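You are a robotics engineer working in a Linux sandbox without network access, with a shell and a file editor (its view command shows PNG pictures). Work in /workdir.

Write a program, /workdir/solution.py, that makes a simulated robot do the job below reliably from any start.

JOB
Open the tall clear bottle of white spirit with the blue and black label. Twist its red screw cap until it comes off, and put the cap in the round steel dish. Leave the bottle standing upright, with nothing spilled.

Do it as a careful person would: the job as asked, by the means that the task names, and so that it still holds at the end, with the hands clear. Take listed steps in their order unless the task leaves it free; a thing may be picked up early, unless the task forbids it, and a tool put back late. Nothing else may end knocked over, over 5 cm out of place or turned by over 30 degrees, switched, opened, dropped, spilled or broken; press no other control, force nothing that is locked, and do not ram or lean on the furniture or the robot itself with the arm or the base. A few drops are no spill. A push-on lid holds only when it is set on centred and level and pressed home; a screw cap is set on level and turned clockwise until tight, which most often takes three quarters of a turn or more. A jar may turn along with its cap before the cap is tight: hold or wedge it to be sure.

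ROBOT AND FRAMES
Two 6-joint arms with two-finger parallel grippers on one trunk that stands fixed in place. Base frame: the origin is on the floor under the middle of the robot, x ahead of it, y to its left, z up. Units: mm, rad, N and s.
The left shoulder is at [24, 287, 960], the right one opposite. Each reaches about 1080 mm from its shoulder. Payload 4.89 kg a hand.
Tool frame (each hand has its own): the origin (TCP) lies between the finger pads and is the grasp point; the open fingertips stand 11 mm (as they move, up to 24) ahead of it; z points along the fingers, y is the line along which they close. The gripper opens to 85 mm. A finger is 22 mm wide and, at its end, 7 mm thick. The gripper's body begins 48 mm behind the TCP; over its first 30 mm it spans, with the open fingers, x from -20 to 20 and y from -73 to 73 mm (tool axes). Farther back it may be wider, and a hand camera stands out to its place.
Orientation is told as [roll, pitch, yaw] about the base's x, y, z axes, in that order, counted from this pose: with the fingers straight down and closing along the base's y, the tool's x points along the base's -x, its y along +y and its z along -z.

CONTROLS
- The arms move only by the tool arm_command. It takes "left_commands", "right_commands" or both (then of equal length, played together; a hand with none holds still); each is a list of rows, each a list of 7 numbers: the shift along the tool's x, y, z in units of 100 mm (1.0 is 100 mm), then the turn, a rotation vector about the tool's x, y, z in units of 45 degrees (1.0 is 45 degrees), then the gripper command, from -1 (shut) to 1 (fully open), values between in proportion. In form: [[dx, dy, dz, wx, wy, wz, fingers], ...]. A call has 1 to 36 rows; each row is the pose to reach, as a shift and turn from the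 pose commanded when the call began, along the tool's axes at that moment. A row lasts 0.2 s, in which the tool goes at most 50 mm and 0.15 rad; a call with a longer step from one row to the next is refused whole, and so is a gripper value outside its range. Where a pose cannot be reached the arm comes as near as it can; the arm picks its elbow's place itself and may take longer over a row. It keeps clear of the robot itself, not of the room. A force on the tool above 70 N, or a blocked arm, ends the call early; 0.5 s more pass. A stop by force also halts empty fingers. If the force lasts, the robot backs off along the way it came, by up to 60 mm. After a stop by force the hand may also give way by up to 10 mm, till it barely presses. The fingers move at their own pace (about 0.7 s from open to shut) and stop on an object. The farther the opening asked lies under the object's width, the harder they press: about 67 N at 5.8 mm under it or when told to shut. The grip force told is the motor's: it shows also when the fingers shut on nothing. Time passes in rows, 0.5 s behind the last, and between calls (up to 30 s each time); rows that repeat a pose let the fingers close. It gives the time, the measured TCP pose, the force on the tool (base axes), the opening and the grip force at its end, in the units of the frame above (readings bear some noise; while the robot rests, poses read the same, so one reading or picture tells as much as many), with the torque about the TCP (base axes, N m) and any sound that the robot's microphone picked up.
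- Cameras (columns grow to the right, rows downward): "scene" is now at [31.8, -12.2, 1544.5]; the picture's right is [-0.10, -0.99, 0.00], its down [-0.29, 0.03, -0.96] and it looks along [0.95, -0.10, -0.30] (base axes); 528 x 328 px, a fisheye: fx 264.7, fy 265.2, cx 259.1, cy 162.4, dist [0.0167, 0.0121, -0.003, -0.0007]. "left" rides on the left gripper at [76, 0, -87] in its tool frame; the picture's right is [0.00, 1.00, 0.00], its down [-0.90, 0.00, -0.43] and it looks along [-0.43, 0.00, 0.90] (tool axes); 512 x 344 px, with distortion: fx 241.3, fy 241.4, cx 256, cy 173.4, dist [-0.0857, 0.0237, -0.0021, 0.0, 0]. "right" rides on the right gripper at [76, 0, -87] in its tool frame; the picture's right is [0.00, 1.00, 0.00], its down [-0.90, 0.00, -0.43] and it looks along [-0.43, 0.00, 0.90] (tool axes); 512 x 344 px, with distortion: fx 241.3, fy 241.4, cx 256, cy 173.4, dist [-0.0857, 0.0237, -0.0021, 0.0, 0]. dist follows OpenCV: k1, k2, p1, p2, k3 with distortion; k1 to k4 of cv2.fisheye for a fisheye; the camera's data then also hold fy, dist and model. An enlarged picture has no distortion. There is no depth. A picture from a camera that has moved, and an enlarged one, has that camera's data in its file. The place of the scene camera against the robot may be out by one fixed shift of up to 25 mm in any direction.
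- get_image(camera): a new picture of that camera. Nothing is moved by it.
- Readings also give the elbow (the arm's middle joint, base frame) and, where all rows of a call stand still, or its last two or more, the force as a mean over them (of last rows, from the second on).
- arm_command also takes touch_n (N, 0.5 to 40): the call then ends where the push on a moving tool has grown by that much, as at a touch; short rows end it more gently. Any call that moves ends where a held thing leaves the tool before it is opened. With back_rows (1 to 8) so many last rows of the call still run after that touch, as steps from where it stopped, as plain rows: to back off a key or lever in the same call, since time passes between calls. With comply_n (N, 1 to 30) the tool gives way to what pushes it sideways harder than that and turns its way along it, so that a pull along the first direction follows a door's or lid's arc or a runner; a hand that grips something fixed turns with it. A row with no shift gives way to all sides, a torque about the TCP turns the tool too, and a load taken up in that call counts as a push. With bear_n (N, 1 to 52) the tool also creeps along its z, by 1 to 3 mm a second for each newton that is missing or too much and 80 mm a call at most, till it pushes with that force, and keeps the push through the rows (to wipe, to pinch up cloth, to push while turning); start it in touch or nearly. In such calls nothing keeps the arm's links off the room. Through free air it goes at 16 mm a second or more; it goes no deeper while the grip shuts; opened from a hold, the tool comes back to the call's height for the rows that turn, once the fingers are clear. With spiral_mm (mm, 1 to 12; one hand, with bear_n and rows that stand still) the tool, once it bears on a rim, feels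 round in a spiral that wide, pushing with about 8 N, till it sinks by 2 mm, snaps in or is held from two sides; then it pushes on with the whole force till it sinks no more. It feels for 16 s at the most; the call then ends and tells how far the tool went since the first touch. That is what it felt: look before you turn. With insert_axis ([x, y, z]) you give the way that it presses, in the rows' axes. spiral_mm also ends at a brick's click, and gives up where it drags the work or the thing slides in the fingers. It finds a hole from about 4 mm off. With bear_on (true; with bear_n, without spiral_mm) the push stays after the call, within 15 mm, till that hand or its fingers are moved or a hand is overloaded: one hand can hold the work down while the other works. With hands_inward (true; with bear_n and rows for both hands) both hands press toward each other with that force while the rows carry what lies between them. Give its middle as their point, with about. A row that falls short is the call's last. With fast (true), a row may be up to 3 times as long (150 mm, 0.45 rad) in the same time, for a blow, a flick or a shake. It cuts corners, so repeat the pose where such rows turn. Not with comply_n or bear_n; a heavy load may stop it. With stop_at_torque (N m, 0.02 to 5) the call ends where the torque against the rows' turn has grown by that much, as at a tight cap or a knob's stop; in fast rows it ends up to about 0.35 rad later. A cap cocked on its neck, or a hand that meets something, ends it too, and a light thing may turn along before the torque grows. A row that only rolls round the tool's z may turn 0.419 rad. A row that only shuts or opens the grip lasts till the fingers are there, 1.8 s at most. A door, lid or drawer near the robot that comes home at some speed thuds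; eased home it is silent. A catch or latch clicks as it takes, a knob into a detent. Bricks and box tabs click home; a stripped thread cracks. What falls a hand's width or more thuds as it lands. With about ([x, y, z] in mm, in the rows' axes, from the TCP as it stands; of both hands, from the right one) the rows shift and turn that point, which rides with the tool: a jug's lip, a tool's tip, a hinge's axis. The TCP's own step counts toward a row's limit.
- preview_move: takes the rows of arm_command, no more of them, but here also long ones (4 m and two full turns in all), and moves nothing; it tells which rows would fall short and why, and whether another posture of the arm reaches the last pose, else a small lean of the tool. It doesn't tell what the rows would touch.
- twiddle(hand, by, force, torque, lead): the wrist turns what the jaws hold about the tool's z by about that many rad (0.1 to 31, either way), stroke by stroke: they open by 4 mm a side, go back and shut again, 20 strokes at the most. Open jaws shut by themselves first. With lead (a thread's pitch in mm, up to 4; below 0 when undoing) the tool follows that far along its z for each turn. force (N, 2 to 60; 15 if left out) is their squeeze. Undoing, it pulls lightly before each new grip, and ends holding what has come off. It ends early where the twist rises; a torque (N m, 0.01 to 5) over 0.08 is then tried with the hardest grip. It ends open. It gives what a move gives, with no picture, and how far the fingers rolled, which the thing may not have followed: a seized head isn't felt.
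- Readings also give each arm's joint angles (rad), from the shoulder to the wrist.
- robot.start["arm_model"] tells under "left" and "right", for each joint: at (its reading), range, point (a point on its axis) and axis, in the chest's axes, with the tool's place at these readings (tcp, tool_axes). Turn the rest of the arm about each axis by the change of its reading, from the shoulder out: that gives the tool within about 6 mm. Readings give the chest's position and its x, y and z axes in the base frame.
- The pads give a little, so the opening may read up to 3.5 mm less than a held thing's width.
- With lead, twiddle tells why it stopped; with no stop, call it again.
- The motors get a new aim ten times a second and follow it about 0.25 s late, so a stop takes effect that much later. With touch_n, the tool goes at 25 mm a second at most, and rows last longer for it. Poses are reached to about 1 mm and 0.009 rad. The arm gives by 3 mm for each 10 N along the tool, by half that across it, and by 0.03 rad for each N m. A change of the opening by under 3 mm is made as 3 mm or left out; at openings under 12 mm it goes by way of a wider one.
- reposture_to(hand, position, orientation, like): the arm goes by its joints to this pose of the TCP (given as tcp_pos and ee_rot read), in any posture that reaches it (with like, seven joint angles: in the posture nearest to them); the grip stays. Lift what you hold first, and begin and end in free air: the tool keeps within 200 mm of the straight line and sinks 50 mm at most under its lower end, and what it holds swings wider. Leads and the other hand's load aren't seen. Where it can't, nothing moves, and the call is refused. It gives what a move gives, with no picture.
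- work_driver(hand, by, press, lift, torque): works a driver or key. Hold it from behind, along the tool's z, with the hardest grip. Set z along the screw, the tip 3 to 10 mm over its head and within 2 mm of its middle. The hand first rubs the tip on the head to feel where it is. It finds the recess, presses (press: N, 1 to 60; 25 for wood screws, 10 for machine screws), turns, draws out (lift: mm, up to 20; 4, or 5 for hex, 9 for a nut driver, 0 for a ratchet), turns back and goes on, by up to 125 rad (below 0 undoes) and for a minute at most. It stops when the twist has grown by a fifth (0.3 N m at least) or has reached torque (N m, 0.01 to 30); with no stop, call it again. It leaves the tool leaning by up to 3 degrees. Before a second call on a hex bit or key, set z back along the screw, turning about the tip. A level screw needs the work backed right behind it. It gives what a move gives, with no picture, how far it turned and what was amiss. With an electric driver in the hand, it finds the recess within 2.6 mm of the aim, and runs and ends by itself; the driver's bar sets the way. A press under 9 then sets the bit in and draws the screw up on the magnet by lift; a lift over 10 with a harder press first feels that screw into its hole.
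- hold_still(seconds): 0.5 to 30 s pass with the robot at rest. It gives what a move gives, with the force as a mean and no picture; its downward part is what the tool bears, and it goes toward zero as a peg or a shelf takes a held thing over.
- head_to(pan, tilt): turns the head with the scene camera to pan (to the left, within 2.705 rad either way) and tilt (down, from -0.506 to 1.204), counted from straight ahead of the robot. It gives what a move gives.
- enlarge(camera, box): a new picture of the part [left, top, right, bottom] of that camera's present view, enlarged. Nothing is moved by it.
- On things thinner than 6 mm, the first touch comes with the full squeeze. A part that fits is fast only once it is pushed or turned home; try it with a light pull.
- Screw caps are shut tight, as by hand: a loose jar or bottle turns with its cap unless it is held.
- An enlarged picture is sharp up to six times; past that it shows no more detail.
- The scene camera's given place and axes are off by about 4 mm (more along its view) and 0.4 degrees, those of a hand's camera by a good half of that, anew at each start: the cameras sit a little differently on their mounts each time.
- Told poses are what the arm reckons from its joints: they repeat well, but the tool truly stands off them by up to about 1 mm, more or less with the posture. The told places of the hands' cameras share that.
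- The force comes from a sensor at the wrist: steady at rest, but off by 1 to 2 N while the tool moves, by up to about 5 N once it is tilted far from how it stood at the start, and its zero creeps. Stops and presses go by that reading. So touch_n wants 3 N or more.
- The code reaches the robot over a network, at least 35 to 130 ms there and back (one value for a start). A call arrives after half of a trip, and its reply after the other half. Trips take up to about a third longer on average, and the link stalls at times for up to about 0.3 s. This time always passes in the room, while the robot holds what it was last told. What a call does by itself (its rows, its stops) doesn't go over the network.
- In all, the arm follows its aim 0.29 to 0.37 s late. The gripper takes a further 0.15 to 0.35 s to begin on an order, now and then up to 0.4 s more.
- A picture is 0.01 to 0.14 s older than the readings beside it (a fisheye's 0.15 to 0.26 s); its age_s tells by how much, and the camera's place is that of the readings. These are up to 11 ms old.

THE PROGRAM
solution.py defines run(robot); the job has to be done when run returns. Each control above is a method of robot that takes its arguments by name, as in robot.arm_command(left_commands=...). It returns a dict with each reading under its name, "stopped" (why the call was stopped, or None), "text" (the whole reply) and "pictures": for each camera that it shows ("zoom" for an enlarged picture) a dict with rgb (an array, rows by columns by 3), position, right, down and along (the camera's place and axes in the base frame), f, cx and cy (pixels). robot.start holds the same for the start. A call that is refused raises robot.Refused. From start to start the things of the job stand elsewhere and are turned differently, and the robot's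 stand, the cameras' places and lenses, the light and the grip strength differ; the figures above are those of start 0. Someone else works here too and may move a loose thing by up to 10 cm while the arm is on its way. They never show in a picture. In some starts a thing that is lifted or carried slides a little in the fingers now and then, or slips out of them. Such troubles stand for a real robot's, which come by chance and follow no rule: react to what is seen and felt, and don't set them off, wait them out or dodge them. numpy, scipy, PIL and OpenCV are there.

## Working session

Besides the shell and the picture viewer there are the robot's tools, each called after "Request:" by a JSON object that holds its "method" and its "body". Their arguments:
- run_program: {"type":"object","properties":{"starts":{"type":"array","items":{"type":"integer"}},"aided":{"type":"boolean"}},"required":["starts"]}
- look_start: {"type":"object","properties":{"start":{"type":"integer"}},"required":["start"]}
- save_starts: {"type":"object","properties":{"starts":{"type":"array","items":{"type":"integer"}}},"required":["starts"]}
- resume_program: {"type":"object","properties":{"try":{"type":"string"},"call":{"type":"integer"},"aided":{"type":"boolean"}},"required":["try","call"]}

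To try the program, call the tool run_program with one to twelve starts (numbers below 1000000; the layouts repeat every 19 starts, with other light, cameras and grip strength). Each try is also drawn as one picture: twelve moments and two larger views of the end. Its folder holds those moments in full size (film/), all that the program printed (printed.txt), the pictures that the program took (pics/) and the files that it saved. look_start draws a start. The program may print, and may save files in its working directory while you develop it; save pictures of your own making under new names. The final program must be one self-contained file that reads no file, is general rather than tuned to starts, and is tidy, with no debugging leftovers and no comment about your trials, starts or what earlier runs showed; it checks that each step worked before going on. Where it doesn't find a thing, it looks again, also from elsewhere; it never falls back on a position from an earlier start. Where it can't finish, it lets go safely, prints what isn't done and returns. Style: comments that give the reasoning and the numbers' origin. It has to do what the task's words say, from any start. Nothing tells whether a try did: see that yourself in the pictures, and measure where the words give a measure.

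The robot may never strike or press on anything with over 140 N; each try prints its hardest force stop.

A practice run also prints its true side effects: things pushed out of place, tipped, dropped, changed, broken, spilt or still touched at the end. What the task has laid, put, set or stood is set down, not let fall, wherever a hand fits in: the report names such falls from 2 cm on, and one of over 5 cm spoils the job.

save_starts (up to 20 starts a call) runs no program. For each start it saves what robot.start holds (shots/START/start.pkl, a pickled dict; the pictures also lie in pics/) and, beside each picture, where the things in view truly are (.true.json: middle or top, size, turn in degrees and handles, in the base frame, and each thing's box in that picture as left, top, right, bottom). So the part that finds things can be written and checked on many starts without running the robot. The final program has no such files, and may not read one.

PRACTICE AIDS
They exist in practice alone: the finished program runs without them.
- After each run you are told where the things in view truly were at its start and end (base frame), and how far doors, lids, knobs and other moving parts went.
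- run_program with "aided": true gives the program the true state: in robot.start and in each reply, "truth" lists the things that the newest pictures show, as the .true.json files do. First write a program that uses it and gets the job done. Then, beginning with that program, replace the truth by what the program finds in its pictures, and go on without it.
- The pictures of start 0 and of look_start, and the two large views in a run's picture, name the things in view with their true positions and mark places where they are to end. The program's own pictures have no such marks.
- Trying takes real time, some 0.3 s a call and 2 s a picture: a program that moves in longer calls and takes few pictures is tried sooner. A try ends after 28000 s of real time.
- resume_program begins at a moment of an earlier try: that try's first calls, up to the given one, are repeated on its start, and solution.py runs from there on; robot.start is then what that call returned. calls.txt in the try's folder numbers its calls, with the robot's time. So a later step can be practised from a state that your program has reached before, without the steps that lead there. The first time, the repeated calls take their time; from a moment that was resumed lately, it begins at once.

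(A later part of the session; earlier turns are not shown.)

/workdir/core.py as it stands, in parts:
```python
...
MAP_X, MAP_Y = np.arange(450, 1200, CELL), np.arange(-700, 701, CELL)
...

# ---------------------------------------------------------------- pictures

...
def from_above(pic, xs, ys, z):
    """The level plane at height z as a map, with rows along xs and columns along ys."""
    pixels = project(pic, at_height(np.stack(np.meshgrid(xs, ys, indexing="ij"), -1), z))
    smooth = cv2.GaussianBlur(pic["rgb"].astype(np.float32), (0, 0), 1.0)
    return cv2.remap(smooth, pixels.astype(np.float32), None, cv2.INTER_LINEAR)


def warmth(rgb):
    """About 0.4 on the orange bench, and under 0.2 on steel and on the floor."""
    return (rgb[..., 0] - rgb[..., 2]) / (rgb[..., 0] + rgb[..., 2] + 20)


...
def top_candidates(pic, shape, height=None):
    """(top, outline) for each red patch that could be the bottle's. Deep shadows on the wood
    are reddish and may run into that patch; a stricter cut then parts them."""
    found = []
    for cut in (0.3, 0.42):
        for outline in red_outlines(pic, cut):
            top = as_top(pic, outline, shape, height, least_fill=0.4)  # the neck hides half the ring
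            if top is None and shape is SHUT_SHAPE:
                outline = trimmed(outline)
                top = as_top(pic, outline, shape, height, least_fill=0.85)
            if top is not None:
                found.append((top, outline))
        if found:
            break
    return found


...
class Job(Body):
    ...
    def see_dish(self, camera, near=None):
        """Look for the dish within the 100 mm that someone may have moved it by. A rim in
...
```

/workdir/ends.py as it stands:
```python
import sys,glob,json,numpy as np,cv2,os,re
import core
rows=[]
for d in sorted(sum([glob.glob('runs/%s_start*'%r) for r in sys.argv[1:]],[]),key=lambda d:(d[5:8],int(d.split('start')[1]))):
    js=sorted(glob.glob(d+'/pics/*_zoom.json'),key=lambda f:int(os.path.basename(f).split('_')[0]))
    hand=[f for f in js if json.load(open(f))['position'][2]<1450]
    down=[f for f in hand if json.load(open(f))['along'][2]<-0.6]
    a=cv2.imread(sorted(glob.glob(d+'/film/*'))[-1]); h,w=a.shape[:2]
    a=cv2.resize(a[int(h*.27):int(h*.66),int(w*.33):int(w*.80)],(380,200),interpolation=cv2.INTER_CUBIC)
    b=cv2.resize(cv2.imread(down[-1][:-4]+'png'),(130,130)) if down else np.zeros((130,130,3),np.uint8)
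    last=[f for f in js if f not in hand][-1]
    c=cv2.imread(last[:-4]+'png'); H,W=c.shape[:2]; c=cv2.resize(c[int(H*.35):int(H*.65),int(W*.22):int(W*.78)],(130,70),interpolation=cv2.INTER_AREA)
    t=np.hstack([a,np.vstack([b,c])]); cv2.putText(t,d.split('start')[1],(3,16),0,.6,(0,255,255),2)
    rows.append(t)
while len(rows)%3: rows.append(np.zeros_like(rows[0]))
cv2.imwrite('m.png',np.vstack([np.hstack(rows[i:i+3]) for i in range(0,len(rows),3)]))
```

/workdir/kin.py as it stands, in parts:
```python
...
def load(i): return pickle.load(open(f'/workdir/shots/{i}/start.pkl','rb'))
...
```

```bash
cd /workdir; cat > t24.py <<'E'
import pickle,numpy as np,cv2
from core import *
S=[58122]+list(range(7001,7100)); st={}; pics={}
for s in S:
    d=pickle.load(open(f'shots/{s}/start.pkl','rb'))
    for cam,p in d['pictures'].items():
        if cam=='scene':
            v=from_above(p,np.arange(740,1000,5.),np.arange(-450,150,5.),800.).reshape(-1,3); v=v[v.sum(1)>0]
            v=v[warmth(v)>0.1]
        else:
            v=p['rgb'][20:150].reshape(-1,3).astype(float)   # floor
        m=np.median(v,0); g=p['rgb'].astype(np.float32).mean(-1)
        noise=np.median(np.abs(g-cv2.GaussianBlur(g,(0,0),1.2)))
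        st[s,cam]=(m.mean(),m[0]/m[1],m[2]/m[1],noise); pics[s,cam]=p['rgb']
pick=[]
for cam in ('scene','left','right'):
    A=np.array([st[s,cam] for s in S])
    for k,name in enumerate(('bright','r/g','b/g','noise')):
        o=np.argsort(A[:,k]); print(cam,name,'58122: %.2f'%A[0,k],'low',[(S[i],round(float(A[i,k]),2)) for i in o[:2]],'high',[(S[i],round(float(A[i,k]),2)) for i in o[-2:]])
        if cam=='scene': pick+=[S[o[0]],S[o[-1]]]
T=[]
for s in pick:
    a=cv2.resize(pics[s,'scene'][...,::-1],(380,236)); cv2.putText(a,str(s),(3,16),0,.6,(0,255,255),2); T.append(a)
cv2.imwrite('m.png',np.vstack([np.hstack(T[i:i+4]) for i in (0,4)]))
E
python3 t24.py
```

```text
scene bright 58122: 200.77 low [(7050, 119.9), (7060, 120.2)] high [(7044, 200.34), (58122, 200.77)]
scene r/g 58122: 1.20 low [(7050, 1.15), (58122, 1.2)] high [(7004, 1.49), (7063, 1.49)]
scene b/g 58122: 0.64 low [(7027, 0.61), (7046, 0.61)] high [(7026, 0.8), (7021, 0.81)]
scene noise 58122: 1.62 low [(7037, 0.8), (7026, 0.86)] high [(7049, 1.97), (7094, 2.17)]
left bright 58122: 132.00 low [(7069, 81.0), (7022, 83.0)] high [(7038, 150.0), (7047, 160.67)]
left r/g 58122: 1.15 low [(7029, 1.01), (7036, 1.05)] high [(7008, 1.22), (7043, 1.39)]
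left b/g 58122: 0.76 low [(7043, 0.69), (7098, 0.7)] high [(7067, 0.84), (7029, 0.85)]
left noise 58122: 1.56 low [(7006, 0.73), (7096, 0.81)] high [(7056, 1.84), (7008, 1.88)]
right bright 58122: 118.00 low [(7023, 80.67), (7020, 90.33)] high [(7006, 143.33), (7042, 149.33)]
right r/g 58122: 1.10 low [(7052, 1.02), (7036, 1.02)] high [(7013, 1.19), (7071, 1.2)]
right b/g 58122: 0.78 low [(7069, 0.7), (7013, 0.72)] high [(7067, 0.84), (7036, 0.85)]
right noise 58122: 1.40 low [(7083, 0.73), (7088, 0.75)] high [(7085, 1.86), (7066, 2.02)]
```

View /workdir/m.png

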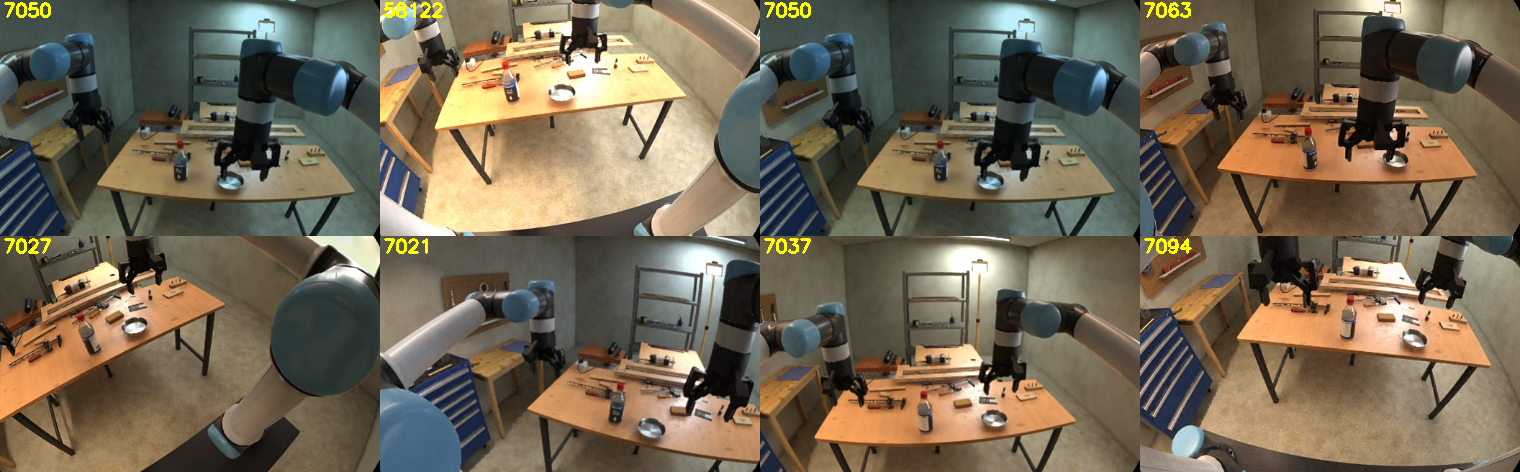

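```bash
cd /workdir; sed -i 's/top = as_top(pic, outline, shape, height, least_fill=0.4)  # the neck hides half the ring/top = as_top(pic, outline, shape, height, least_fill=0.4)  # half the ring is hidden/' core.py; cat core.py dev.py > solution.py; rm -f log.txt
```

```text
(no output)
```

Request:
{"method": "run_program", "body": {"starts": [7050,7063,7044,7021,7043,7029,7069,7023,7036,7094,7004,7047]}}

```text
start 7050: the program ran to its end; ended at 168 s after 152 calls; force stops 0; side effects: none; picture: runs/035_start7050/film.png
truly, at the start (base frame, mm): white spirit bottle middle [848.0, 130.0, 921.0], turned -97.0 degrees; steel parts dish middle [823.0, -143.0, 821.0], turned -150.0 degrees
truly, at the end (base frame, mm): white spirit bottle middle [849.0, 128.0, 921.0], turned -95.0 degrees; steel parts dish middle [823.0, -143.0, 821.0], turned -150.0 degrees
truly, parts that move: spare bar clamp screw handle turns from -432 (shut) to 4032 (open) degrees: 0 at the start, 0 to 0 on the way, 0 at the end; spare bar clamp clutch lever turns from 0 (shut) to 14 (open) degrees: -0 at the start, -0 to -0 on the way, -0 at the end; spare bar clamp jaw slides from 30 (shut) to 325 (open) mm: 60 at the start, 60 to 60 on the way, 60 at the end; bar clamp screw handle turns from -432 (shut) to 4032 (open) degrees: 0 at the start, 0 to 0 on the way, 0 at the end; spare bar clamp pad slides from -3 (shut) to 28 (open) mm: 0 at the start, 0 to 0 on the way, 0 at the end; bar clamp jaw slides from 30 (shut) to 325 (open) mm: 122.5 at the start, 122.5 to 122.5 on the way, 122.5 at the end
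Done: the cap is in the dish, and the open bottle stands in its place.

start 7063: the program ran to its end; ended at 150 s after 130 calls; force stops 0; side effects: none; picture: runs/035_start7063/film.png
truly, at the start (base frame, mm): white spirit bottle middle [801.0, 149.0, 921.0], turned -33.0 degrees; steel parts dish middle [854.0, -325.0, 821.0], turned -123.0 degrees; lid middle [801.0, 149.0, 1035.0], turned -33.0 degrees
truly, at the end (base frame, mm): white spirit bottle middle [801.0, 150.0, 921.0], turned -34.0 degrees; steel parts dish middle [854.0, -325.0, 821.0], turned -123.0 degrees
truly, parts that move: spare bar clamp pad slides from -3 (shut) to 28 (open) mm: 0 at the start, 0 to 0 on the way, 0 at the end; spare bar clamp screw handle turns from -432 (shut) to 4032 (open) degrees: 0 at the start, 0 to 0 on the way, 0 at the end; spare bar clamp clutch lever turns from 0 (shut) to 14 (open) degrees: -0 at the start, -0 to -0 on the way, -0 at the end; spare bar clamp jaw slides from 30 (shut) to 325 (open) mm: 60 at the start, 60 to 60 on the way, 60 at the end; bar clamp screw handle turns from -432 (shut) to 4032 (open) degrees: 0 at the start, 0 to 0 on the way, 0 at the end; bar clamp pad slides from -3 (shut) to 28 (open) mm: 0 at the start, 0 to 0 on the way, 0 at the end; bar clamp jaw slides from 30 (shut) to 325 (open) mm: 122.5 at the start, 122.5 to 122.5 on the way, 122.5 at the end
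Done: the cap is in the dish, and the open bottle stands in its place.

start 7044: the program ran to its end; ended at 145 s after 128 calls; force stops 0; side effects: none; picture: runs/035_start7044/film.png
truly, at the start (base frame, mm): white spirit bottle middle [801.0, 149.0, 921.0], turned -33.0 degrees; steel parts dish middle [854.0, -325.0, 821.0], turned -123.0 degrees
truly, at the end (base frame, mm): white spirit bottle middle [801.0, 149.0, 921.0], turned -34.0 degrees; steel parts dish middle [854.0, -325.0, 821.0], turned -123.0 degrees
truly, parts that move: spare bar clamp pad slides from -3 (shut) to 28 (open) mm: 0 at the start, 0 to 0 on the way, 0 at the end; spare bar clamp screw handle turns from -432 (shut) to 4032 (open) degrees: 0 at the start, 0 to 0 on the way, 0 at the end; spare bar clamp clutch lever turns from 0 (shut) to 14 (open) degrees: -0 at the start, -0 to -0 on the way, -0 at the end; spare bar clamp jaw slides from 30 (shut) to 325 (open) mm: 60 at the start, 60 to 60 on the way, 60 at the end; bar clamp screw handle turns from -432 (shut) to 4032 (open) degrees: 0 at the start, 0 to 0 on the way, 0 at the end; bar clamp jaw slides from 30 (shut) to 325 (open) mm: 122.5 at the start, 122.5 to 122.5 on the way, 122.5 at the end
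Done: the cap is in the dish, and the open bottle stands in its place.

start 7021: the program ran to its end; ended at 120 s after 94 calls; force stops 0; side effects: none; picture: runs/035_start7021/film.png
truly, at the start (base frame, mm): white spirit bottle middle [822.0, 148.0, 921.0], turned -83.0 degrees; steel parts dish middle [800.0, -54.0, 821.0], turned -100.0 degrees; lid middle [822.0, 148.0, 1035.0], turned -83.0 degrees
truly, at the end (base frame, mm): white spirit bottle middle [822.0, 149.0, 921.0], turned -83.0 degrees; steel parts dish middle [800.0, -54.0, 821.0], turned -100.0 degrees
truly, parts that move: spare bar clamp screw handle turns from -432 (shut) to 4032 (open) degrees: 0 at the start, 0 to 0 on the way, 0 at the end; spare bar clamp pad slides from -3 (shut) to 28 (open) mm: 0 at the start, 0 to 0 on the way, 0 at the end; spare bar clamp clutch lever turns from 0 (shut) to 14 (open) degrees: -0 at the start, -0 to -0 on the way, -0 at the end; spare bar clamp jaw slides from 30 (shut) to 325 (open) mm: 60 at the start, 60 to 60 on the way, 60 at the end; bar clamp screw handle turns from -432 (shut) to 4032 (open) degrees: 0 at the start, 0 to 0 on the way, 0 at the end
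Done: the cap is in the dish, and the open bottle stands in its place.

start 7043: the program ran to its end; ended at 169 s after 144 calls; force stops 0; side effects: none; picture: runs/035_start7043/film.png
truly, at the start (base frame, mm): white spirit bottle middle [1019.0, -23.0, 921.0], turned 96.0 degrees; steel parts dish middle [863.0, -239.0, 821.0], turned 61.0 degrees
truly, at the end (base frame, mm): white spirit bottle middle [1020.0, -24.0, 921.0], turned 96.0 degrees; steel parts dish middle [863.0, -239.0, 821.0], turned 61.0 degrees
truly, parts that move: spare bar clamp pad slides from -3 (shut) to 28 (open) mm: 0 at the start, 0 to 0 on the way, 0 at the end; spare bar clamp jaw slides from 30 (shut) to 325 (open) mm: 60 at the start, 60 to 60 on the way, 60 at the end; spare bar clamp clutch lever turns from 0 (shut) to 14 (open) degrees: -0 at the start, -0 to -0 on the way, -0 at the end; bar clamp screw handle turns from -432 (shut) to 4032 (open) degrees: 0 at the start, 0 to 0 on the way, 0 at the end; bar clamp jaw slides from 30 (shut) to 325 (open) mm: 122.5 at the start, 122.5 to 122.5 on the way, 122.5 at the end; spare bar clamp screw handle turns from -432 (shut) to 4032 (open) degrees: 0 at the start, 0 to 0 on the way, 0 at the end; bar clamp clutch lever turns from 0 (shut) to 14 (open) degrees: -0 at the start, -0 to -0 on the way, -0 at the end; caliper power button slides from 0 (shut) to 1 (open) mm: -0 at the start, -0 to -0 on the way, -0 at the end
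Done: the cap is in the dish, and the open bottle stands in its place.

start 7029: the program ran to its end; ended at 159 s after 131 calls; force stops 0; side effects: none; picture: runs/035_start7029/film.png
truly, at the start (base frame, mm): white spirit bottle middle [914.0, -47.0, 921.0], turned 75.0 degrees; steel parts dish middle [868.0, -375.0, 821.0], turned 166.0 degrees
truly, at the end (base frame, mm): white spirit bottle middle [918.0, -50.0, 921.0], turned 76.0 degrees; steel parts dish middle [868.0, -375.0, 821.0], turned 166.0 degrees
truly, parts that move: spare bar clamp clutch lever turns from 0 (shut) to 14 (open) degrees: -0 at the start, -0 to -0 on the way, -0 at the end; spare bar clamp jaw slides from 30 (shut) to 325 (open) mm: 60 at the start, 60 to 60 on the way, 60 at the end; spare bar clamp screw handle turns from -432 (shut) to 4032 (open) degrees: 0 at the start, 0 to 0 on the way, 0 at the end; bar clamp screw handle turns from -432 (shut) to 4032 (open) degrees: 0 at the start, 0 to 0 on the way, 0 at the end; bar clamp pad slides from -3 (shut) to 28 (open) mm: 0 at the start, 0 to 0 on the way, 0 at the end; bar clamp clutch lever turns from 0 (shut) to 14 (open) degrees: -0 at the start, -0 to -0 on the way, -0 at the end; bar clamp jaw slides from 30 (shut) to 325 (open) mm: 122.5 at the start, 122.5 to 122.5 on the way, 122.5 at the end; caliper zero button slides from 0 (shut) to 1 (open) mm: -0 at the start, -0 to -0 on the way, -0 at the end
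Done: the cap is in the dish, and the open bottle stands in its place.

start 7069: the program ran to its end; ended at 145 s after 126 calls; force stops 0; side effects: none; picture: runs/035_start7069/film.png
truly, at the start (base frame, mm): white spirit bottle middle [848.0, 130.0, 921.0], turned -97.0 degrees; steel parts dish middle [823.0, -143.0, 821.0], turned -150.0 degrees
truly, at the end (base frame, mm): white spirit bottle middle [848.0, 130.0, 921.0], turned -96.0 degrees; steel parts dish middle [823.0, -143.0, 821.0], turned -150.0 degrees
truly, parts that move: spare bar clamp screw handle turns from -432 (shut) to 4032 (open) degrees: 0 at the start, 0 to 0 on the way, 0 at the end; spare bar clamp clutch lever turns from 0 (shut) to 14 (open) degrees: -0 at the start, -0 to -0 on the way, -0 at the end; spare bar clamp jaw slides from 30 (shut) to 325 (open) mm: 60 at the start, 60 to 60 on the way, 60 at the end; spare bar clamp pad slides from -3 (shut) to 28 (open) mm: 0 at the start, 0 to 0 on the way, 0 at the end; bar clamp screw handle turns from -432 (shut) to 4032 (open) degrees: 0 at the start, 0 to 0 on the way, 0 at the end; bar clamp pad slides from -3 (shut) to 28 (open) mm: 0 at the start, 0 to 0 on the way, 0 at the end; bar clamp jaw slides from 30 (shut) to 325 (open) mm: 122.5 at the start, 122.5 to 122.5 on the way, 122.5 at the end
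Done: the cap is in the dish, and the open bottle stands in its place.

start 7023: the program ran to its end; ended at 149 s after 126 calls; force stops 0; side effects: none; picture: runs/035_start7023/film.png
truly, at the start (base frame, mm): white spirit bottle middle [905.0, -140.0, 921.0], turned -28.0 degrees; steel parts dish middle [889.0, -462.0, 821.0], turned 18.0 degrees
truly, at the end (base frame, mm): white spirit bottle middle [907.0, -141.0, 921.0], turned -28.0 degrees; steel parts dish middle [889.0, -462.0, 821.0], turned 18.0 degrees
truly, parts that move: spare bar clamp pad slides from -3 (shut) to 28 (open) mm: 0 at the start, 0 to 0 on the way, 0 at the end; spare bar clamp jaw slides from 30 (shut) to 325 (open) mm: 60 at the start, 60 to 60 on the way, 60 at the end; spare bar clamp clutch lever turns from 0 (shut) to 14 (open) degrees: -0 at the start, -0 to -0 on the way, -0 at the end; spare bar clamp screw handle turns from -432 (shut) to 4032 (open) degrees: 0 at the start, 0 to 0 on the way, 0 at the end; bar clamp screw handle turns from -432 (shut) to 4032 (open) degrees: 0 at the start, 0 to 0 on the way, 0 at the end; bar clamp pad slides from -3 (shut) to 28 (open) mm: 0 at the start, 0 to 0 on the way, 0 at the end; bar clamp clutch lever turns from 0 (shut) to 14 (open) degrees: -0 at the start, -0 to -0 on the way, -0 at the end; bar clamp jaw slides from 30 (shut) to 325 (open) mm: 122.5 at the start, 122.5 to 122.5 on the way, 122.5 at the end
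Done: the cap is in the dish, and the open bottle stands in its place.

start 7036: the program ran to its end; ended at 152 s after 131 calls; force stops 0; side effects: none; picture: runs/035_start7036/film.png
truly, at the start (base frame, mm): white spirit bottle middle [961.0, 75.0, 921.0], turned -5.0 degrees; steel parts dish middle [815.0, -131.0, 821.0], turned -139.0 degrees
truly, at the end (base frame, mm): white spirit bottle middle [964.0, 73.0, 921.0], turned -6.0 degrees; steel parts dish middle [815.0, -131.0, 821.0], turned -139.0 degrees
truly, parts that move: spare bar clamp pad slides from -3 (shut) to 28 (open) mm: 0 at the start, 0 to 0 on the way, 0 at the end; spare bar clamp screw handle turns from -432 (shut) to 4032 (open) degrees: 0 at the start, 0 to 0 on the way, 0 at the end; spare bar clamp clutch lever turns from 0 (shut) to 14 (open) degrees: -0 at the start, -0 to -0 on the way, -0 at the end; spare bar clamp jaw slides from 30 (shut) to 325 (open) mm: 60 at the start, 60 to 60 on the way, 60 at the end; bar clamp screw handle turns from -432 (shut) to 4032 (open) degrees: 0 at the start, 0 to 0 on the way, 0 at the end; caliper power button slides from 0 (shut) to 1 (open) mm: -0 at the start, -0 to -0 on the way, -0 at the end; caliper zero button slides from 0 (shut) to 1 (open) mm: -0 at the start, -0 to -0 on the way, -0 at the end; caliper slider slides from 0 (shut) to 150 (open) mm: 0 at the start, 0 to 0 on the way, 0 at the end
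Done: the cap is in the dish, and the open bottle stands in its place.

start 7094: the program ran to its end; ended at 133 s after 118 calls; force stops 0; side effects: none; picture: runs/035_start7094/film.png
truly, at the start (base frame, mm): white spirit bottle middle [808.0, 15.0, 921.0], turned 3.0 degrees; steel parts dish middle [826.0, -364.0, 821.0], turned 98.0 degrees; lid middle [808.0, 15.0, 1035.0], turned 3.0 degrees
truly, at the end (base frame, mm): white spirit bottle middle [809.0, 15.0, 921.0], turned 3.0 degrees; steel parts dish middle [826.0, -364.0, 821.0], turned 98.0 degrees
truly, parts that move: spare bar clamp pad slides from -3 (shut) to 28 (open) mm: 0 at the start, 0 to 0 on the way, 0 at the end; spare bar clamp screw handle turns from -432 (shut) to 4032 (open) degrees: 0 at the start, 0 to 0 on the way, 0 at the end; spare bar clamp clutch lever turns from 0 (shut) to 14 (open) degrees: -0 at the start, -0 to -0 on the way, -0 at the end; spare bar clamp jaw slides from 30 (shut) to 325 (open) mm: 60 at the start, 60 to 60 on the way, 60 at the end; bar clamp screw handle turns from -432 (shut) to 4032 (open) degrees: 0 at the start, 0 to 0 on the way, 0 at the end; bar clamp pad slides from -3 (shut) to 28 (open) mm: 0 at the start, 0 to 0 on the way, 0 at the end; bar clamp clutch lever turns from 0 (shut) to 14 (open) degrees: -0 at the start, -0 to -0 on the way, -0 at the end
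Done: the cap is in the dish, and the open bottle stands in its place.

start 7004: the program ran to its end; ended at 157 s after 130 calls; force stops 0; side effects: none; picture: runs/035_start7004/film.png
truly, at the start (base frame, mm): white spirit bottle middle [905.0, -140.0, 921.0], turned -28.0 degrees; steel parts dish middle [889.0, -462.0, 821.0], turned 18.0 degrees
truly, at the end (base frame, mm): white spirit bottle middle [907.0, -141.0, 921.0], turned -28.0 degrees; steel parts dish middle [889.0, -462.0, 821.0], turned 18.0 degrees
truly, parts that move: spare bar clamp jaw slides from 30 (shut) to 325 (open) mm: 60 at the start, 60 to 60 on the way, 60 at the end; spare bar clamp clutch lever turns from 0 (shut) to 14 (open) degrees: -0 at the start, -0 to -0 on the way, -0 at the end; spare bar clamp screw handle turns from -432 (shut) to 4032 (open) degrees: 0 at the start, 0 to 0 on the way, 0 at the end; bar clamp screw handle turns from -432 (shut) to 4032 (open) degrees: 0 at the start, 0 to 0 on the way, 0 at the end; bar clamp pad slides from -3 (shut) to 28 (open) mm: 0 at the start, 0 to 0 on the way, 0 at the end; bar clamp clutch lever turns from 0 (shut) to 14 (open) degrees: -0 at the start, -0 to -0 on the way, -0 at the end; bar clamp jaw slides from 30 (shut) to 325 (open) mm: 122.5 at the start, 122.5 to 122.5 on the way, 122.5 at the end; caliper zero button slides from 0 (shut) to 1 (open) mm: -0 at the start, -0 to -0 on the way, -0 at the end
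Done: the cap is in the dish, and the open bottle stands in its place.

start 7047: the program ran to its end; ended at 185 s after 163 calls; force stops 0; side effects: none; picture: runs/035_start7047/film.png
truly, at the start (base frame, mm): white spirit bottle middle [980.0, 82.0, 921.0], turned 1.0 degrees; steel parts dish middle [853.0, -387.0, 821.0], turned 86.0 degrees
truly, at the end (base frame, mm): white spirit bottle middle [977.0, 83.0, 921.0], turned -3.0 degrees; steel parts dish middle [853.0, -387.0, 821.0], turned 86.0 degrees
truly, parts that move: spare bar clamp pad slides from -3 (shut) to 28 (open) mm: 0 at the start, 0 to 0 on the way, 0 at the end; spare bar clamp screw handle turns from -432 (shut) to 4032 (open) degrees: 0 at the start, 0 to 0 on the way, 0 at the end; spare bar clamp clutch lever turns from 0 (shut) to 14 (open) degrees: -0 at the start, -0 to -0 on the way, -0 at the end; spare bar clamp jaw slides from 30 (shut) to 325 (open) mm: 60 at the start, 60 to 60 on the way, 60 at the end; bar clamp screw handle turns from -432 (shut) to 4032 (open) degrees: 0 at the start, 0 to 0 on the way, 0 at the end; caliper slider slides from 0 (shut) to 150 (open) mm: 0 at the start, 0 to 0 on the way, 0 at the end; caliper power button slides from 0 (shut) to 1 (open) mm: -0 at the start, -0 to -0 on the way, -0 at the end; caliper zero button slides from 0 (shut) to 1 (open) mm: -0 at the start, -0 to -0 on the way, -0 at the end
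Done: the cap is in the dish, and the open bottle stands in its place.
```

```bash
cd /workdir; python3 sm.py 035 | cut -c1-200; python3 ends.py 035; for d in runs/035_*; do echo -n "${d#*start}: "; grep -m1 "find_dish" $d/log.txt | awk '{printf "%s %s %s | ", $1,$4,$6}'; grep -c "see_dish.*False" $d/log.txt; done
python3 - <<'E'
import pickle,glob,numpy as np
from core import *
# front edge as mapped, per start, against the others of the same layout is not known here: print edge x at y=0 and slope
for d in sorted(glob.glob('runs/035_*')+glob.glob('runs/029_*')):
    D=pickle.load(open(d+'/dev.pkl','rb')); e=D['edge']; s=int(d.split('start')[1])
    print(s%19,'edge %.0f/%.0f'%tuple(MAP_X[0]-e[0,j] for j in (40,80)),'clutter %.2f'%np.mean(D['clutter'][e>20]<1),end=' ; ')
E
```

```text
035_start7004 calr call takel carry takel calr OPEN PUT=T carry | dish err 0
035_start7021 call calr taker call OPEN PUT=T | dish err 0
035_start7023 calr call takel carry takel calr OPEN PUT=T carry | dish err 0
035_start7029 calr call takel carry takel calr OPEN PUT=T carry | dish err 0
035_start7036 call takel carry takel calr OPEN PUT=T carry | dish err 0
035_start7043 calr call takel carry takel calr OPEN PUT=T carry | dish err 0
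035_start7044 call takel carry takel calr OPEN PUT=T carry | dish err 0
035_start7047 call takel carry takel carry takel calr OPEN PUT=T carry | dish err 0
035_start7050 call takel carry takel carry takel calr OPEN PUT=T carry | dish err 0
035_start7063 call takel carry takel calr OPEN PUT=T carry | dish err 0
035_start7069 call takel carry takel calr OPEN PUT=T carry | dish err 0
035_start7094 call takel carry takel calr OPEN PUT=T carry | dish err 0
7004: #14 True 0.87 | 1
7021: #14 True 0.99 | 1
7023: #14 True 0.86 | 1
7029: #14 True 0.91 | 1
7036: #14 True 0.98 | 0
7043: #14 True 0.91 | 0
7044: #14 True 0.94 | 1
7047: #14 True 0.99 | 1
7050: #14 True 0.98 | 0
7063: #14 True 0.96 | 0
7069: #14 True 0.99 | 0
7094: #14 True 0.98 | 1
10 edge 710/710 clutter 0.33 ; 12 edge 712/712 clutter 0.35 ; 7 edge 710/710 clutter 0.25 ; 18 edge 707/712 clutter 0.35 ; 8 edge 768/768 clutter 0.31 ; 9 edge 711/713 clutter 0.33 ; 1 edge 715/715 clutter 0.31 ; 2 edge 710/710 clutter 0.35 ; 11 edge 665/661 clutter 0.22 ; 15 edge 712/712 clutter 0.40 ; 16 edge 712/712 clutter 0.27 ; 18 edge 712/712 clutter 0.35 ; 12 edge 712/712 clutter 0.35 ; 10 edge 712/712 clutter 0.33 ; 12 edge 712/712 clutter 0.36 ; 18 edge 708/708 clutter 0.34 ; 6 edge 713/711 clutter 0.38 ; 13 edge 713/711 clutter 0.42 ; 14 edge 712/712 clutter 0.32 ; 17 edge 764/761 clutter 0.39 ; 1 edge 712/712 clutter 0.31 ; 14 edge 712/712 clutter 0.32 ; 1 edge 710/710 clutter 0.32 ; 7 edge 712/712 clutter 0.25 ; 
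```

View /workdir/m.png

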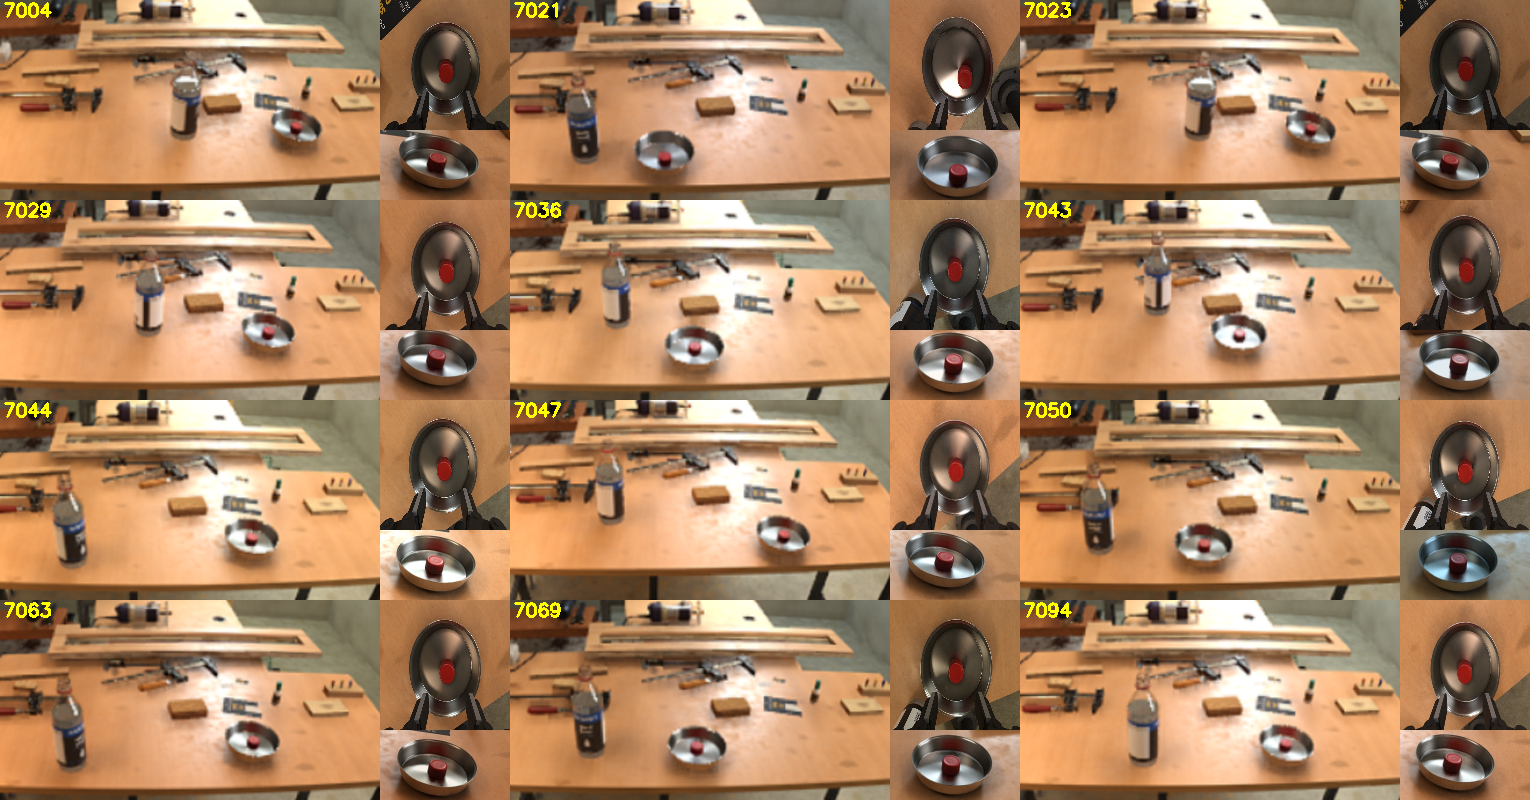

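```bash
cd /workdir; grep -h "see_dish.*False" runs/035_*/log.txt | cut -c1-60; cat hook_move.py hook_slip.py hook_drop.py | cut -c1-150; cat core.py dev.py hook_move.py > solution.py; rm -f log.txt
```

```text
#104 see_dish(scene) -> False score 0.35 rim [ 888.5 -466.  
#74 see_dish(scene) -> False score 0.50 rim [796.2 -55.  842
#100 see_dish(scene) -> False score 0.29 rim [ 884.9 -462.  
#103 see_dish(scene) -> False score 0.34 rim [ 860.4 -376.  
#97 see_dish(scene) -> False score 0.34 rim [ 849.5 -329.   
#126 see_dish(scene) -> False score 0.37 rim [ 854.4 -392.  
#92 see_dish(scene) -> False score 0.34 rim [ 823.5 -363.   

# ---- test hook: stale beliefs, as if someone had moved the bottle / the dish
_rng = None
_blind = {'b': 0, 'd': 0}
def _delta(self):
    global _rng
    if _rng is None: _rng = np.random.default_rng(int(abs(self.robot.start['left_tcp_pos'][0]) * 10))
    return level(np.float64(_rng.uniform(0, 6.28))) * _rng.uniform(50, 100)
_ms, _ob, _sb, _sd = Job.survey, Job.open_bottle, Job.see_bottle, Job.see_dish
def _m(self):
    _ms(self)
    d = _delta(self)
    if d[0] > 30: d[0] *= -1     # a stale place beyond the bottle would be a blind ram, which no real move gives
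    self.top = self.top + d; _blind['b'] = int(_rng.integers(0, 3))
    _w('#%d JUMP(bottle) -> %s_blind%d' % (self.robot.n, str(d).replace(' ', '_'), _blind['b']))
def _o(self, hand):
    _ob(self, hand)
    d = _delta(self); self.rim = self.rim + d; _blind['d'] = int(_rng.integers(1, 3))
    _w('#%d JUMP(dish) -> %s_blind%d' % (self.robot.n, str(d).replace(' ', '_'), _blind['d']))
def _b(self, *a):
    if _blind['b']: _blind['b'] -= 1; return True
    return _sb(self, *a)
def _d(self, *a):
    if _blind['d']: _blind['d'] -= 1; return True
    return _sd(self, *a)
Job.survey, Job.open_bottle, Job.see_bottle, Job.see_dish = _m, _o, _b, _d

# ---- test hook: the cap slips out at one of several moments
_move = Job.move
_slipped = []
def _mv(self, hand, pos, rot=None, step=40.0, **o):
    y = self.robot.start['truth']; y = y['things'] if isinstance(y, dict) else y
    y = round([t for t in y if t['name'] == 'white spirit bottle'][0]['centre'][1])
    mode = {130: 0, 48: 1, 132: 2, -102: 3, -101: 4, -47: 5}.get(y, abs(y) % 6)
    if not _slipped and self.holds_cap(hand) and self.opening[hand] == 0:
        here = self.pose(hand)[0]
        lifting = o.get('touch_n') == 8 and pos[2] > here[2]
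        at = None
        if mode in (0, 1, 2, 5) and lifting: at = here + UP * {0: 0, 1: 8, 2: 35, 5: 16}[mode]
        if mode == 3 and pos[2] < 950: at = pos
        if mode == 4 and o.get('touch_n') == 4: at = here
        if at is not None:
            _slipped.append(1)
            _move(self, hand, at, rot, step=4); self.grip(hand, 45)
            if mode in (0, 1, 5): _move(self, hand, pos, rot, step=4)
            self.grip(hand, 0.0)
            _w('#%d JUMP(slip%d) -> %s' % (self.robot.n, mode, round(at[2])))
    return _move(self, hand, pos, rot, step, **o)
Job.move = _mv

# ---- test hook: the cap slips out on the way (fingers opened for a moment)
_travel = Job.travel
_dropped = []
def _trav(self, hand, pose):
    if not _dropped and self.holds_cap(hand):
        _dropped.append(1)
        import zlib
        share = (0.25, 0.4, 0.55, 0.7, 1.0)[int(abs(self.robot.start['left_tcp_pos'][0]) * 10) % 5]
        _, roll, pos, rot = pose
        self.rise(hand); self.roll_to(hand, roll)
        here = self.pose(hand)[0]
        self.move(hand, here + share * (self.high_over(hand, pos, rot) - here), rot)
        _w('#%d DROP(%s) -> %s' % (self.robot.n, share, self.pose(hand)[0]))
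        self.grip(hand, 50); self.grip(hand, 0.0)
    return _travel(self, hand, pose)
Job.travel = _trav
```

Request:
{"method": "run_program", "body": {"starts": [0,1,2,3,4,5], "aided": true}}

```text
start 0: the program ran to its end; ended at 151 s after 124 calls; force stops 0; side effects: none; picture: runs/036_start0/film.png
truly, at the start (base frame, mm): white spirit bottle middle [766.0, -44.0, 921.0], turned 141.0 degrees; steel parts dish middle [825.0, -230.0, 821.0], turned 71.0 degrees; lid middle [766.0, -44.0, 1035.0], turned 141.0 degrees
truly, at the end (base frame, mm): white spirit bottle middle [766.0, -44.0, 921.0], turned 141.0 degrees; steel parts dish middle [825.0, -230.0, 821.0], turned 71.0 degrees
truly, parts that move: spare bar clamp pad slides from -3 (shut) to 28 (open) mm: 0 at the start, 0 to 0 on the way, 0 at the end; spare bar clamp jaw slides from 30 (shut) to 325 (open) mm: 60 at the start, 60 to 60 on the way, 60 at the end; bar clamp screw handle turns from -432 (shut) to 4032 (open) degrees: 0 at the start, 0 to 0 on the way, 0 at the end; spare bar clamp clutch lever turns from 0 (shut) to 14 (open) degrees: -0 at the start, -0 to -0 on the way, -0 at the end; bar clamp pad slides from -3 (shut) to 28 (open) mm: 0 at the start, 0 to 0 on the way, 0 at the end; bar clamp clutch lever turns from 0 (shut) to 14 (open) degrees: -0 at the start, -0 to -0 on the way, -0 at the end; bar clamp jaw slides from 30 (shut) to 325 (open) mm: 122.5 at the start, 122.5 to 122.5 on the way, 122.5 at the end
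Done: the cap is in the dish, and the open bottle stands in its place.

start 1: the program ran to its end; ended at 202 s after 171 calls; force stops 0; side effects: none; picture: runs/036_start1/film.png
truly, at the start (base frame, mm): white spirit bottle middle [848.0, 130.0, 921.0], turned -97.0 degrees; steel parts dish middle [823.0, -143.0, 821.0], turned -150.0 degrees
truly, at the end (base frame, mm): white spirit bottle middle [848.0, 130.0, 921.0], turned -95.0 degrees; steel parts dish middle [823.0, -143.0, 821.0], turned -150.0 degrees
truly, parts that move: spare bar clamp screw handle turns from -432 (shut) to 4032 (open) degrees: 0 at the start, 0 to 0 on the way, 0 at the end; spare bar clamp clutch lever turns from 0 (shut) to 14 (open) degrees: -0 at the start, -0 to -0 on the way, -0 at the end; spare bar clamp jaw slides from 30 (shut) to 325 (open) mm: 60 at the start, 60 to 60 on the way, 60 at the end; bar clamp screw handle turns from -432 (shut) to 4032 (open) degrees: 0 at the start, 0 to 0 on the way, 0 at the end; spare bar clamp pad slides from -3 (shut) to 28 (open) mm: 0 at the start, 0 to 0 on the way, 0 at the end; bar clamp clutch lever turns from 0 (shut) to 14 (open) degrees: -0 at the start, -0 to -0 on the way, -0 at the end; bar clamp pad slides from -3 (shut) to 28 (open) mm: 0 at the start, 0 to 0 on the way, 0 at the end; bar clamp jaw slides from 30 (shut) to 325 (open) mm: 122.5 at the start, 122.5 to 122.5 on the way, 122.5 at the end
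Done: the cap is in the dish, and the open bottle stands in its place.

start 2: the program ran to its end; ended at 162 s after 138 calls; force stops 0; side effects: none; picture: runs/036_start2/film.png
truly, at the start (base frame, mm): white spirit bottle middle [920.0, 48.0, 921.0], turned 71.0 degrees; steel parts dish middle [865.0, -221.0, 821.0], turned 180.0 degrees
truly, at the end (base frame, mm): white spirit bottle middle [922.0, 47.0, 921.0], turned 72.0 degrees; steel parts dish middle [865.0, -221.0, 821.0], turned 180.0 degrees
truly, parts that move: spare bar clamp screw handle turns from -432 (shut) to 4032 (open) degrees: 0 at the start, 0 to 0 on the way, 0 at the end; spare bar clamp pad slides from -3 (shut) to 28 (open) mm: 0 at the start, 0 to 0 on the way, 0 at the end; spare bar clamp clutch lever turns from 0 (shut) to 14 (open) degrees: -0 at the start, -0 to -0 on the way, -0 at the end; spare bar clamp jaw slides from 30 (shut) to 325 (open) mm: 60 at the start, 60 to 60 on the way, 60 at the end; bar clamp screw handle turns from -432 (shut) to 4032 (open) degrees: 0 at the start, 0 to 0 on the way, 0 at the end; caliper power button slides from 0 (shut) to 1 (open) mm: -0 at the start, -0 to -0 on the way, -0 at the end; caliper zero button slides from 0 (shut) to 1 (open) mm: -0 at the start, -0 to -0 on the way, -0 at the end; caliper slider slides from 0 (shut) to 150 (open) mm: 0 at the start, 0 to 0 on the way, 0 at the end
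Done: the cap is in the dish, and the open bottle stands in its place.

start 3: the program ran to its end; ended at 161 s after 143 calls; force stops 0; side effects: none; picture: runs/036_start3/film.png
truly, at the start (base frame, mm): white spirit bottle middle [858.0, 132.0, 921.0], turned 172.0 degrees; steel parts dish middle [794.0, -482.0, 821.0], turned 78.0 degrees
truly, at the end (base frame, mm): white spirit bottle middle [856.0, 132.0, 921.0], turned 175.0 degrees; steel parts dish middle [794.0, -482.0, 821.0], turned 78.0 degrees
truly, parts that move: spare bar clamp screw handle turns from -432 (shut) to 4032 (open) degrees: 0 at the start, 0 to 0 on the way, 0 at the end; spare bar clamp clutch lever turns from 0 (shut) to 14 (open) degrees: -0 at the start, -0 to -0 on the way, -0 at the end; spare bar clamp jaw slides from 30 (shut) to 325 (open) mm: 60 at the start, 60 to 60 on the way, 60 at the end; bar clamp screw handle turns from -432 (shut) to 4032 (open) degrees: 0 at the start, 0 to 0 on the way, 0 at the end; spare bar clamp pad slides from -3 (shut) to 28 (open) mm: 0 at the start, 0 to 0 on the way, 0 at the end; bar clamp pad slides from -3 (shut) to 28 (open) mm: 0 at the start, 0 to 0 on the way, 0 at the end; bar clamp clutch lever turns from 0 (shut) to 14 (open) degrees: -0 at the start, -0 to -0 on the way, -0 at the end
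Done: the cap is in the dish, and the open bottle stands in its place.

start 4: the program ran to its end; ended at 199 s after 172 calls; force stops 0; side effects: none; picture: runs/036_start4/film.png
truly, at the start (base frame, mm): white spirit bottle middle [909.0, -102.0, 921.0], turned -167.0 degrees; steel parts dish middle [748.0, 32.0, 821.0], turned 21.0 degrees
truly, at the end (base frame, mm): white spirit bottle middle [908.0, -101.0, 921.0], turned -172.0 degrees; steel parts dish middle [748.0, 32.0, 821.0], turned 21.0 degrees
truly, parts that move: spare bar clamp pad slides from -3 (shut) to 28 (open) mm: 0 at the start, 0 to 0 on the way, 0 at the end; spare bar clamp clutch lever turns from 0 (shut) to 14 (open) degrees: -0 at the start, -0 to -0 on the way, -0 at the end; spare bar clamp jaw slides from 30 (shut) to 325 (open) mm: 60 at the start, 60 to 60 on the way, 60 at the end; spare bar clamp screw handle turns from -432 (shut) to 4032 (open) degrees: 0 at the start, 0 to 0 on the way, 0 at the end; bar clamp screw handle turns from -432 (shut) to 4032 (open) degrees: 0 at the start, 0 to 0 on the way, 0 at the end; bar clamp jaw slides from 30 (shut) to 325 (open) mm: 122.5 at the start, 122.5 to 122.5 on the way, 122.5 at the end; bar clamp clutch lever turns from 0 (shut) to 14 (open) degrees: -0 at the start, -0 to -0 on the way, -0 at the end; bar clamp pad slides from -3 (shut) to 28 (open) mm: 0 at the start, 0 to 0 on the way, 0 at the end
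Done: the cap is in the dish, and the open bottle stands in its place.

start 5: the program ran to its end; ended at 240 s after 201 calls; force stops 0; side effects: none; picture: runs/036_start5/film.png
truly, at the start (base frame, mm): white spirit bottle middle [998.0, -101.0, 921.0], turned -91.0 degrees; steel parts dish middle [810.0, -184.0, 821.0], turned 117.0 degrees
truly, at the end (base frame, mm): white spirit bottle middle [1000.0, -101.0, 921.0], turned -105.0 degrees; steel parts dish middle [810.0, -184.0, 821.0], turned 117.0 degrees
truly, parts that move: bar clamp screw handle turns from -432 (shut) to 4032 (open) degrees: 0 at the start, 0 to 0 on the way, 0 at the end; bar clamp pad slides from -3 (shut) to 28 (open) mm: 0 at the start, 0 to 0 on the way, 0 at the end; bar clamp clutch lever turns from 0 (shut) to 14 (open) degrees: -0 at the start, -0 to -0 on the way, -0 at the end; bar clamp jaw slides from 30 (shut) to 325 (open) mm: 122.5 at the start, 122.5 to 122.5 on the way, 122.5 at the end; spare bar clamp jaw slides from 30 (shut) to 325 (open) mm: 60 at the start, 60 to 60 on the way, 60 at the end; spare bar clamp clutch lever turns from 0 (shut) to 14 (open) degrees: -0 at the start, -0 to -0 on the way, -0 at the end; spare bar clamp screw handle turns from -432 (shut) to 4032 (open) degrees: 0 at the start, 0 to 0 on the way, 0 at the end; caliper slider slides from 0 (shut) to 150 (open) mm: 0 at the start, 0 to 0 on the way, 0 at the end
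Done: the cap is in the dish, and the open bottle stands in its place.
```

```bash
cd /workdir; python3 sm.py 036 | sed 's/cal[lr]\[[^]]*\]/cal/g' | cut -c1-240; cat core.py dev.py hook_slip.py > solution.py; rm -f log.txt
```

```text
036_start0 cal JUMPbottle=[_19.2_-91.5___0._]_blind2#34 call![19. -92.3 0.9] takel!#46 call![19. -92.3 0.9] takel!#61 cal takel(-2) cal OPEN JUMPdish=[_72.8_-49.7___0._]_blind1#100 PUT=T lid [825.0, -232.0, 825.0] 0 | dish err 85
036_start1 cal JUMPbottle=[-86.2___0.7___0._]_blind0#34 calr![-85.6 1.3 0.9] taker!#49 takel(-1) carry takel(-2) cal OPEN JUMPdish=[24.4_51.4__0._]_blind2#113 PUT=T lid [824.0, -145.0, 825.0] 0 LEAN#143 carry takel(-2) carry | dish err 57
036_start2 cal JUMPbottle=[-18.1_-61.____0._]_blind1#34 takel!#42 takel(-1) carry takel(-4) cal OPEN JUMPdish=[30.3_65.2__0._]_blind1#104 PUT=T lid [865.0, -222.0, 825.0] 0 carry | dish err 23
036_start3 cal JUMPbottle=[-82.2__50.8___0._]_blind2#34 takel!#43 takel(-2) carry takel(-1) cal OPEN JUMPdish=[66.8_30.8__0._]_blind2#104 PUT=T lid [796.0, -484.0, 825.0] 0 carry | dish err 71
036_start4 cal JUMPbottle=[-56.4__34.8___0._]_blind1#34 cal takel!#48 takel(-1) carry takel(-2) cal OPEN JUMPdish=[-66.6__12.8___0._]_blind1#106 PUT=T lid [750.0, 33.0, 825.0] 0 taker(-1) carry taker(-1) carry | dish err 19
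036_start5 cal JUMPbottle=[_21.4_-60.____0._]_blind2#34 taker!#43 cal takel(-2) carry takel(-3) carry takel(-3) cal OPEN JUMPdish=[-96.9_-21.6___0._]_blind2#140 PUT=T lid [811.0, -185.0, 825.0] 0 taker(-4) carry | dish err 101
```

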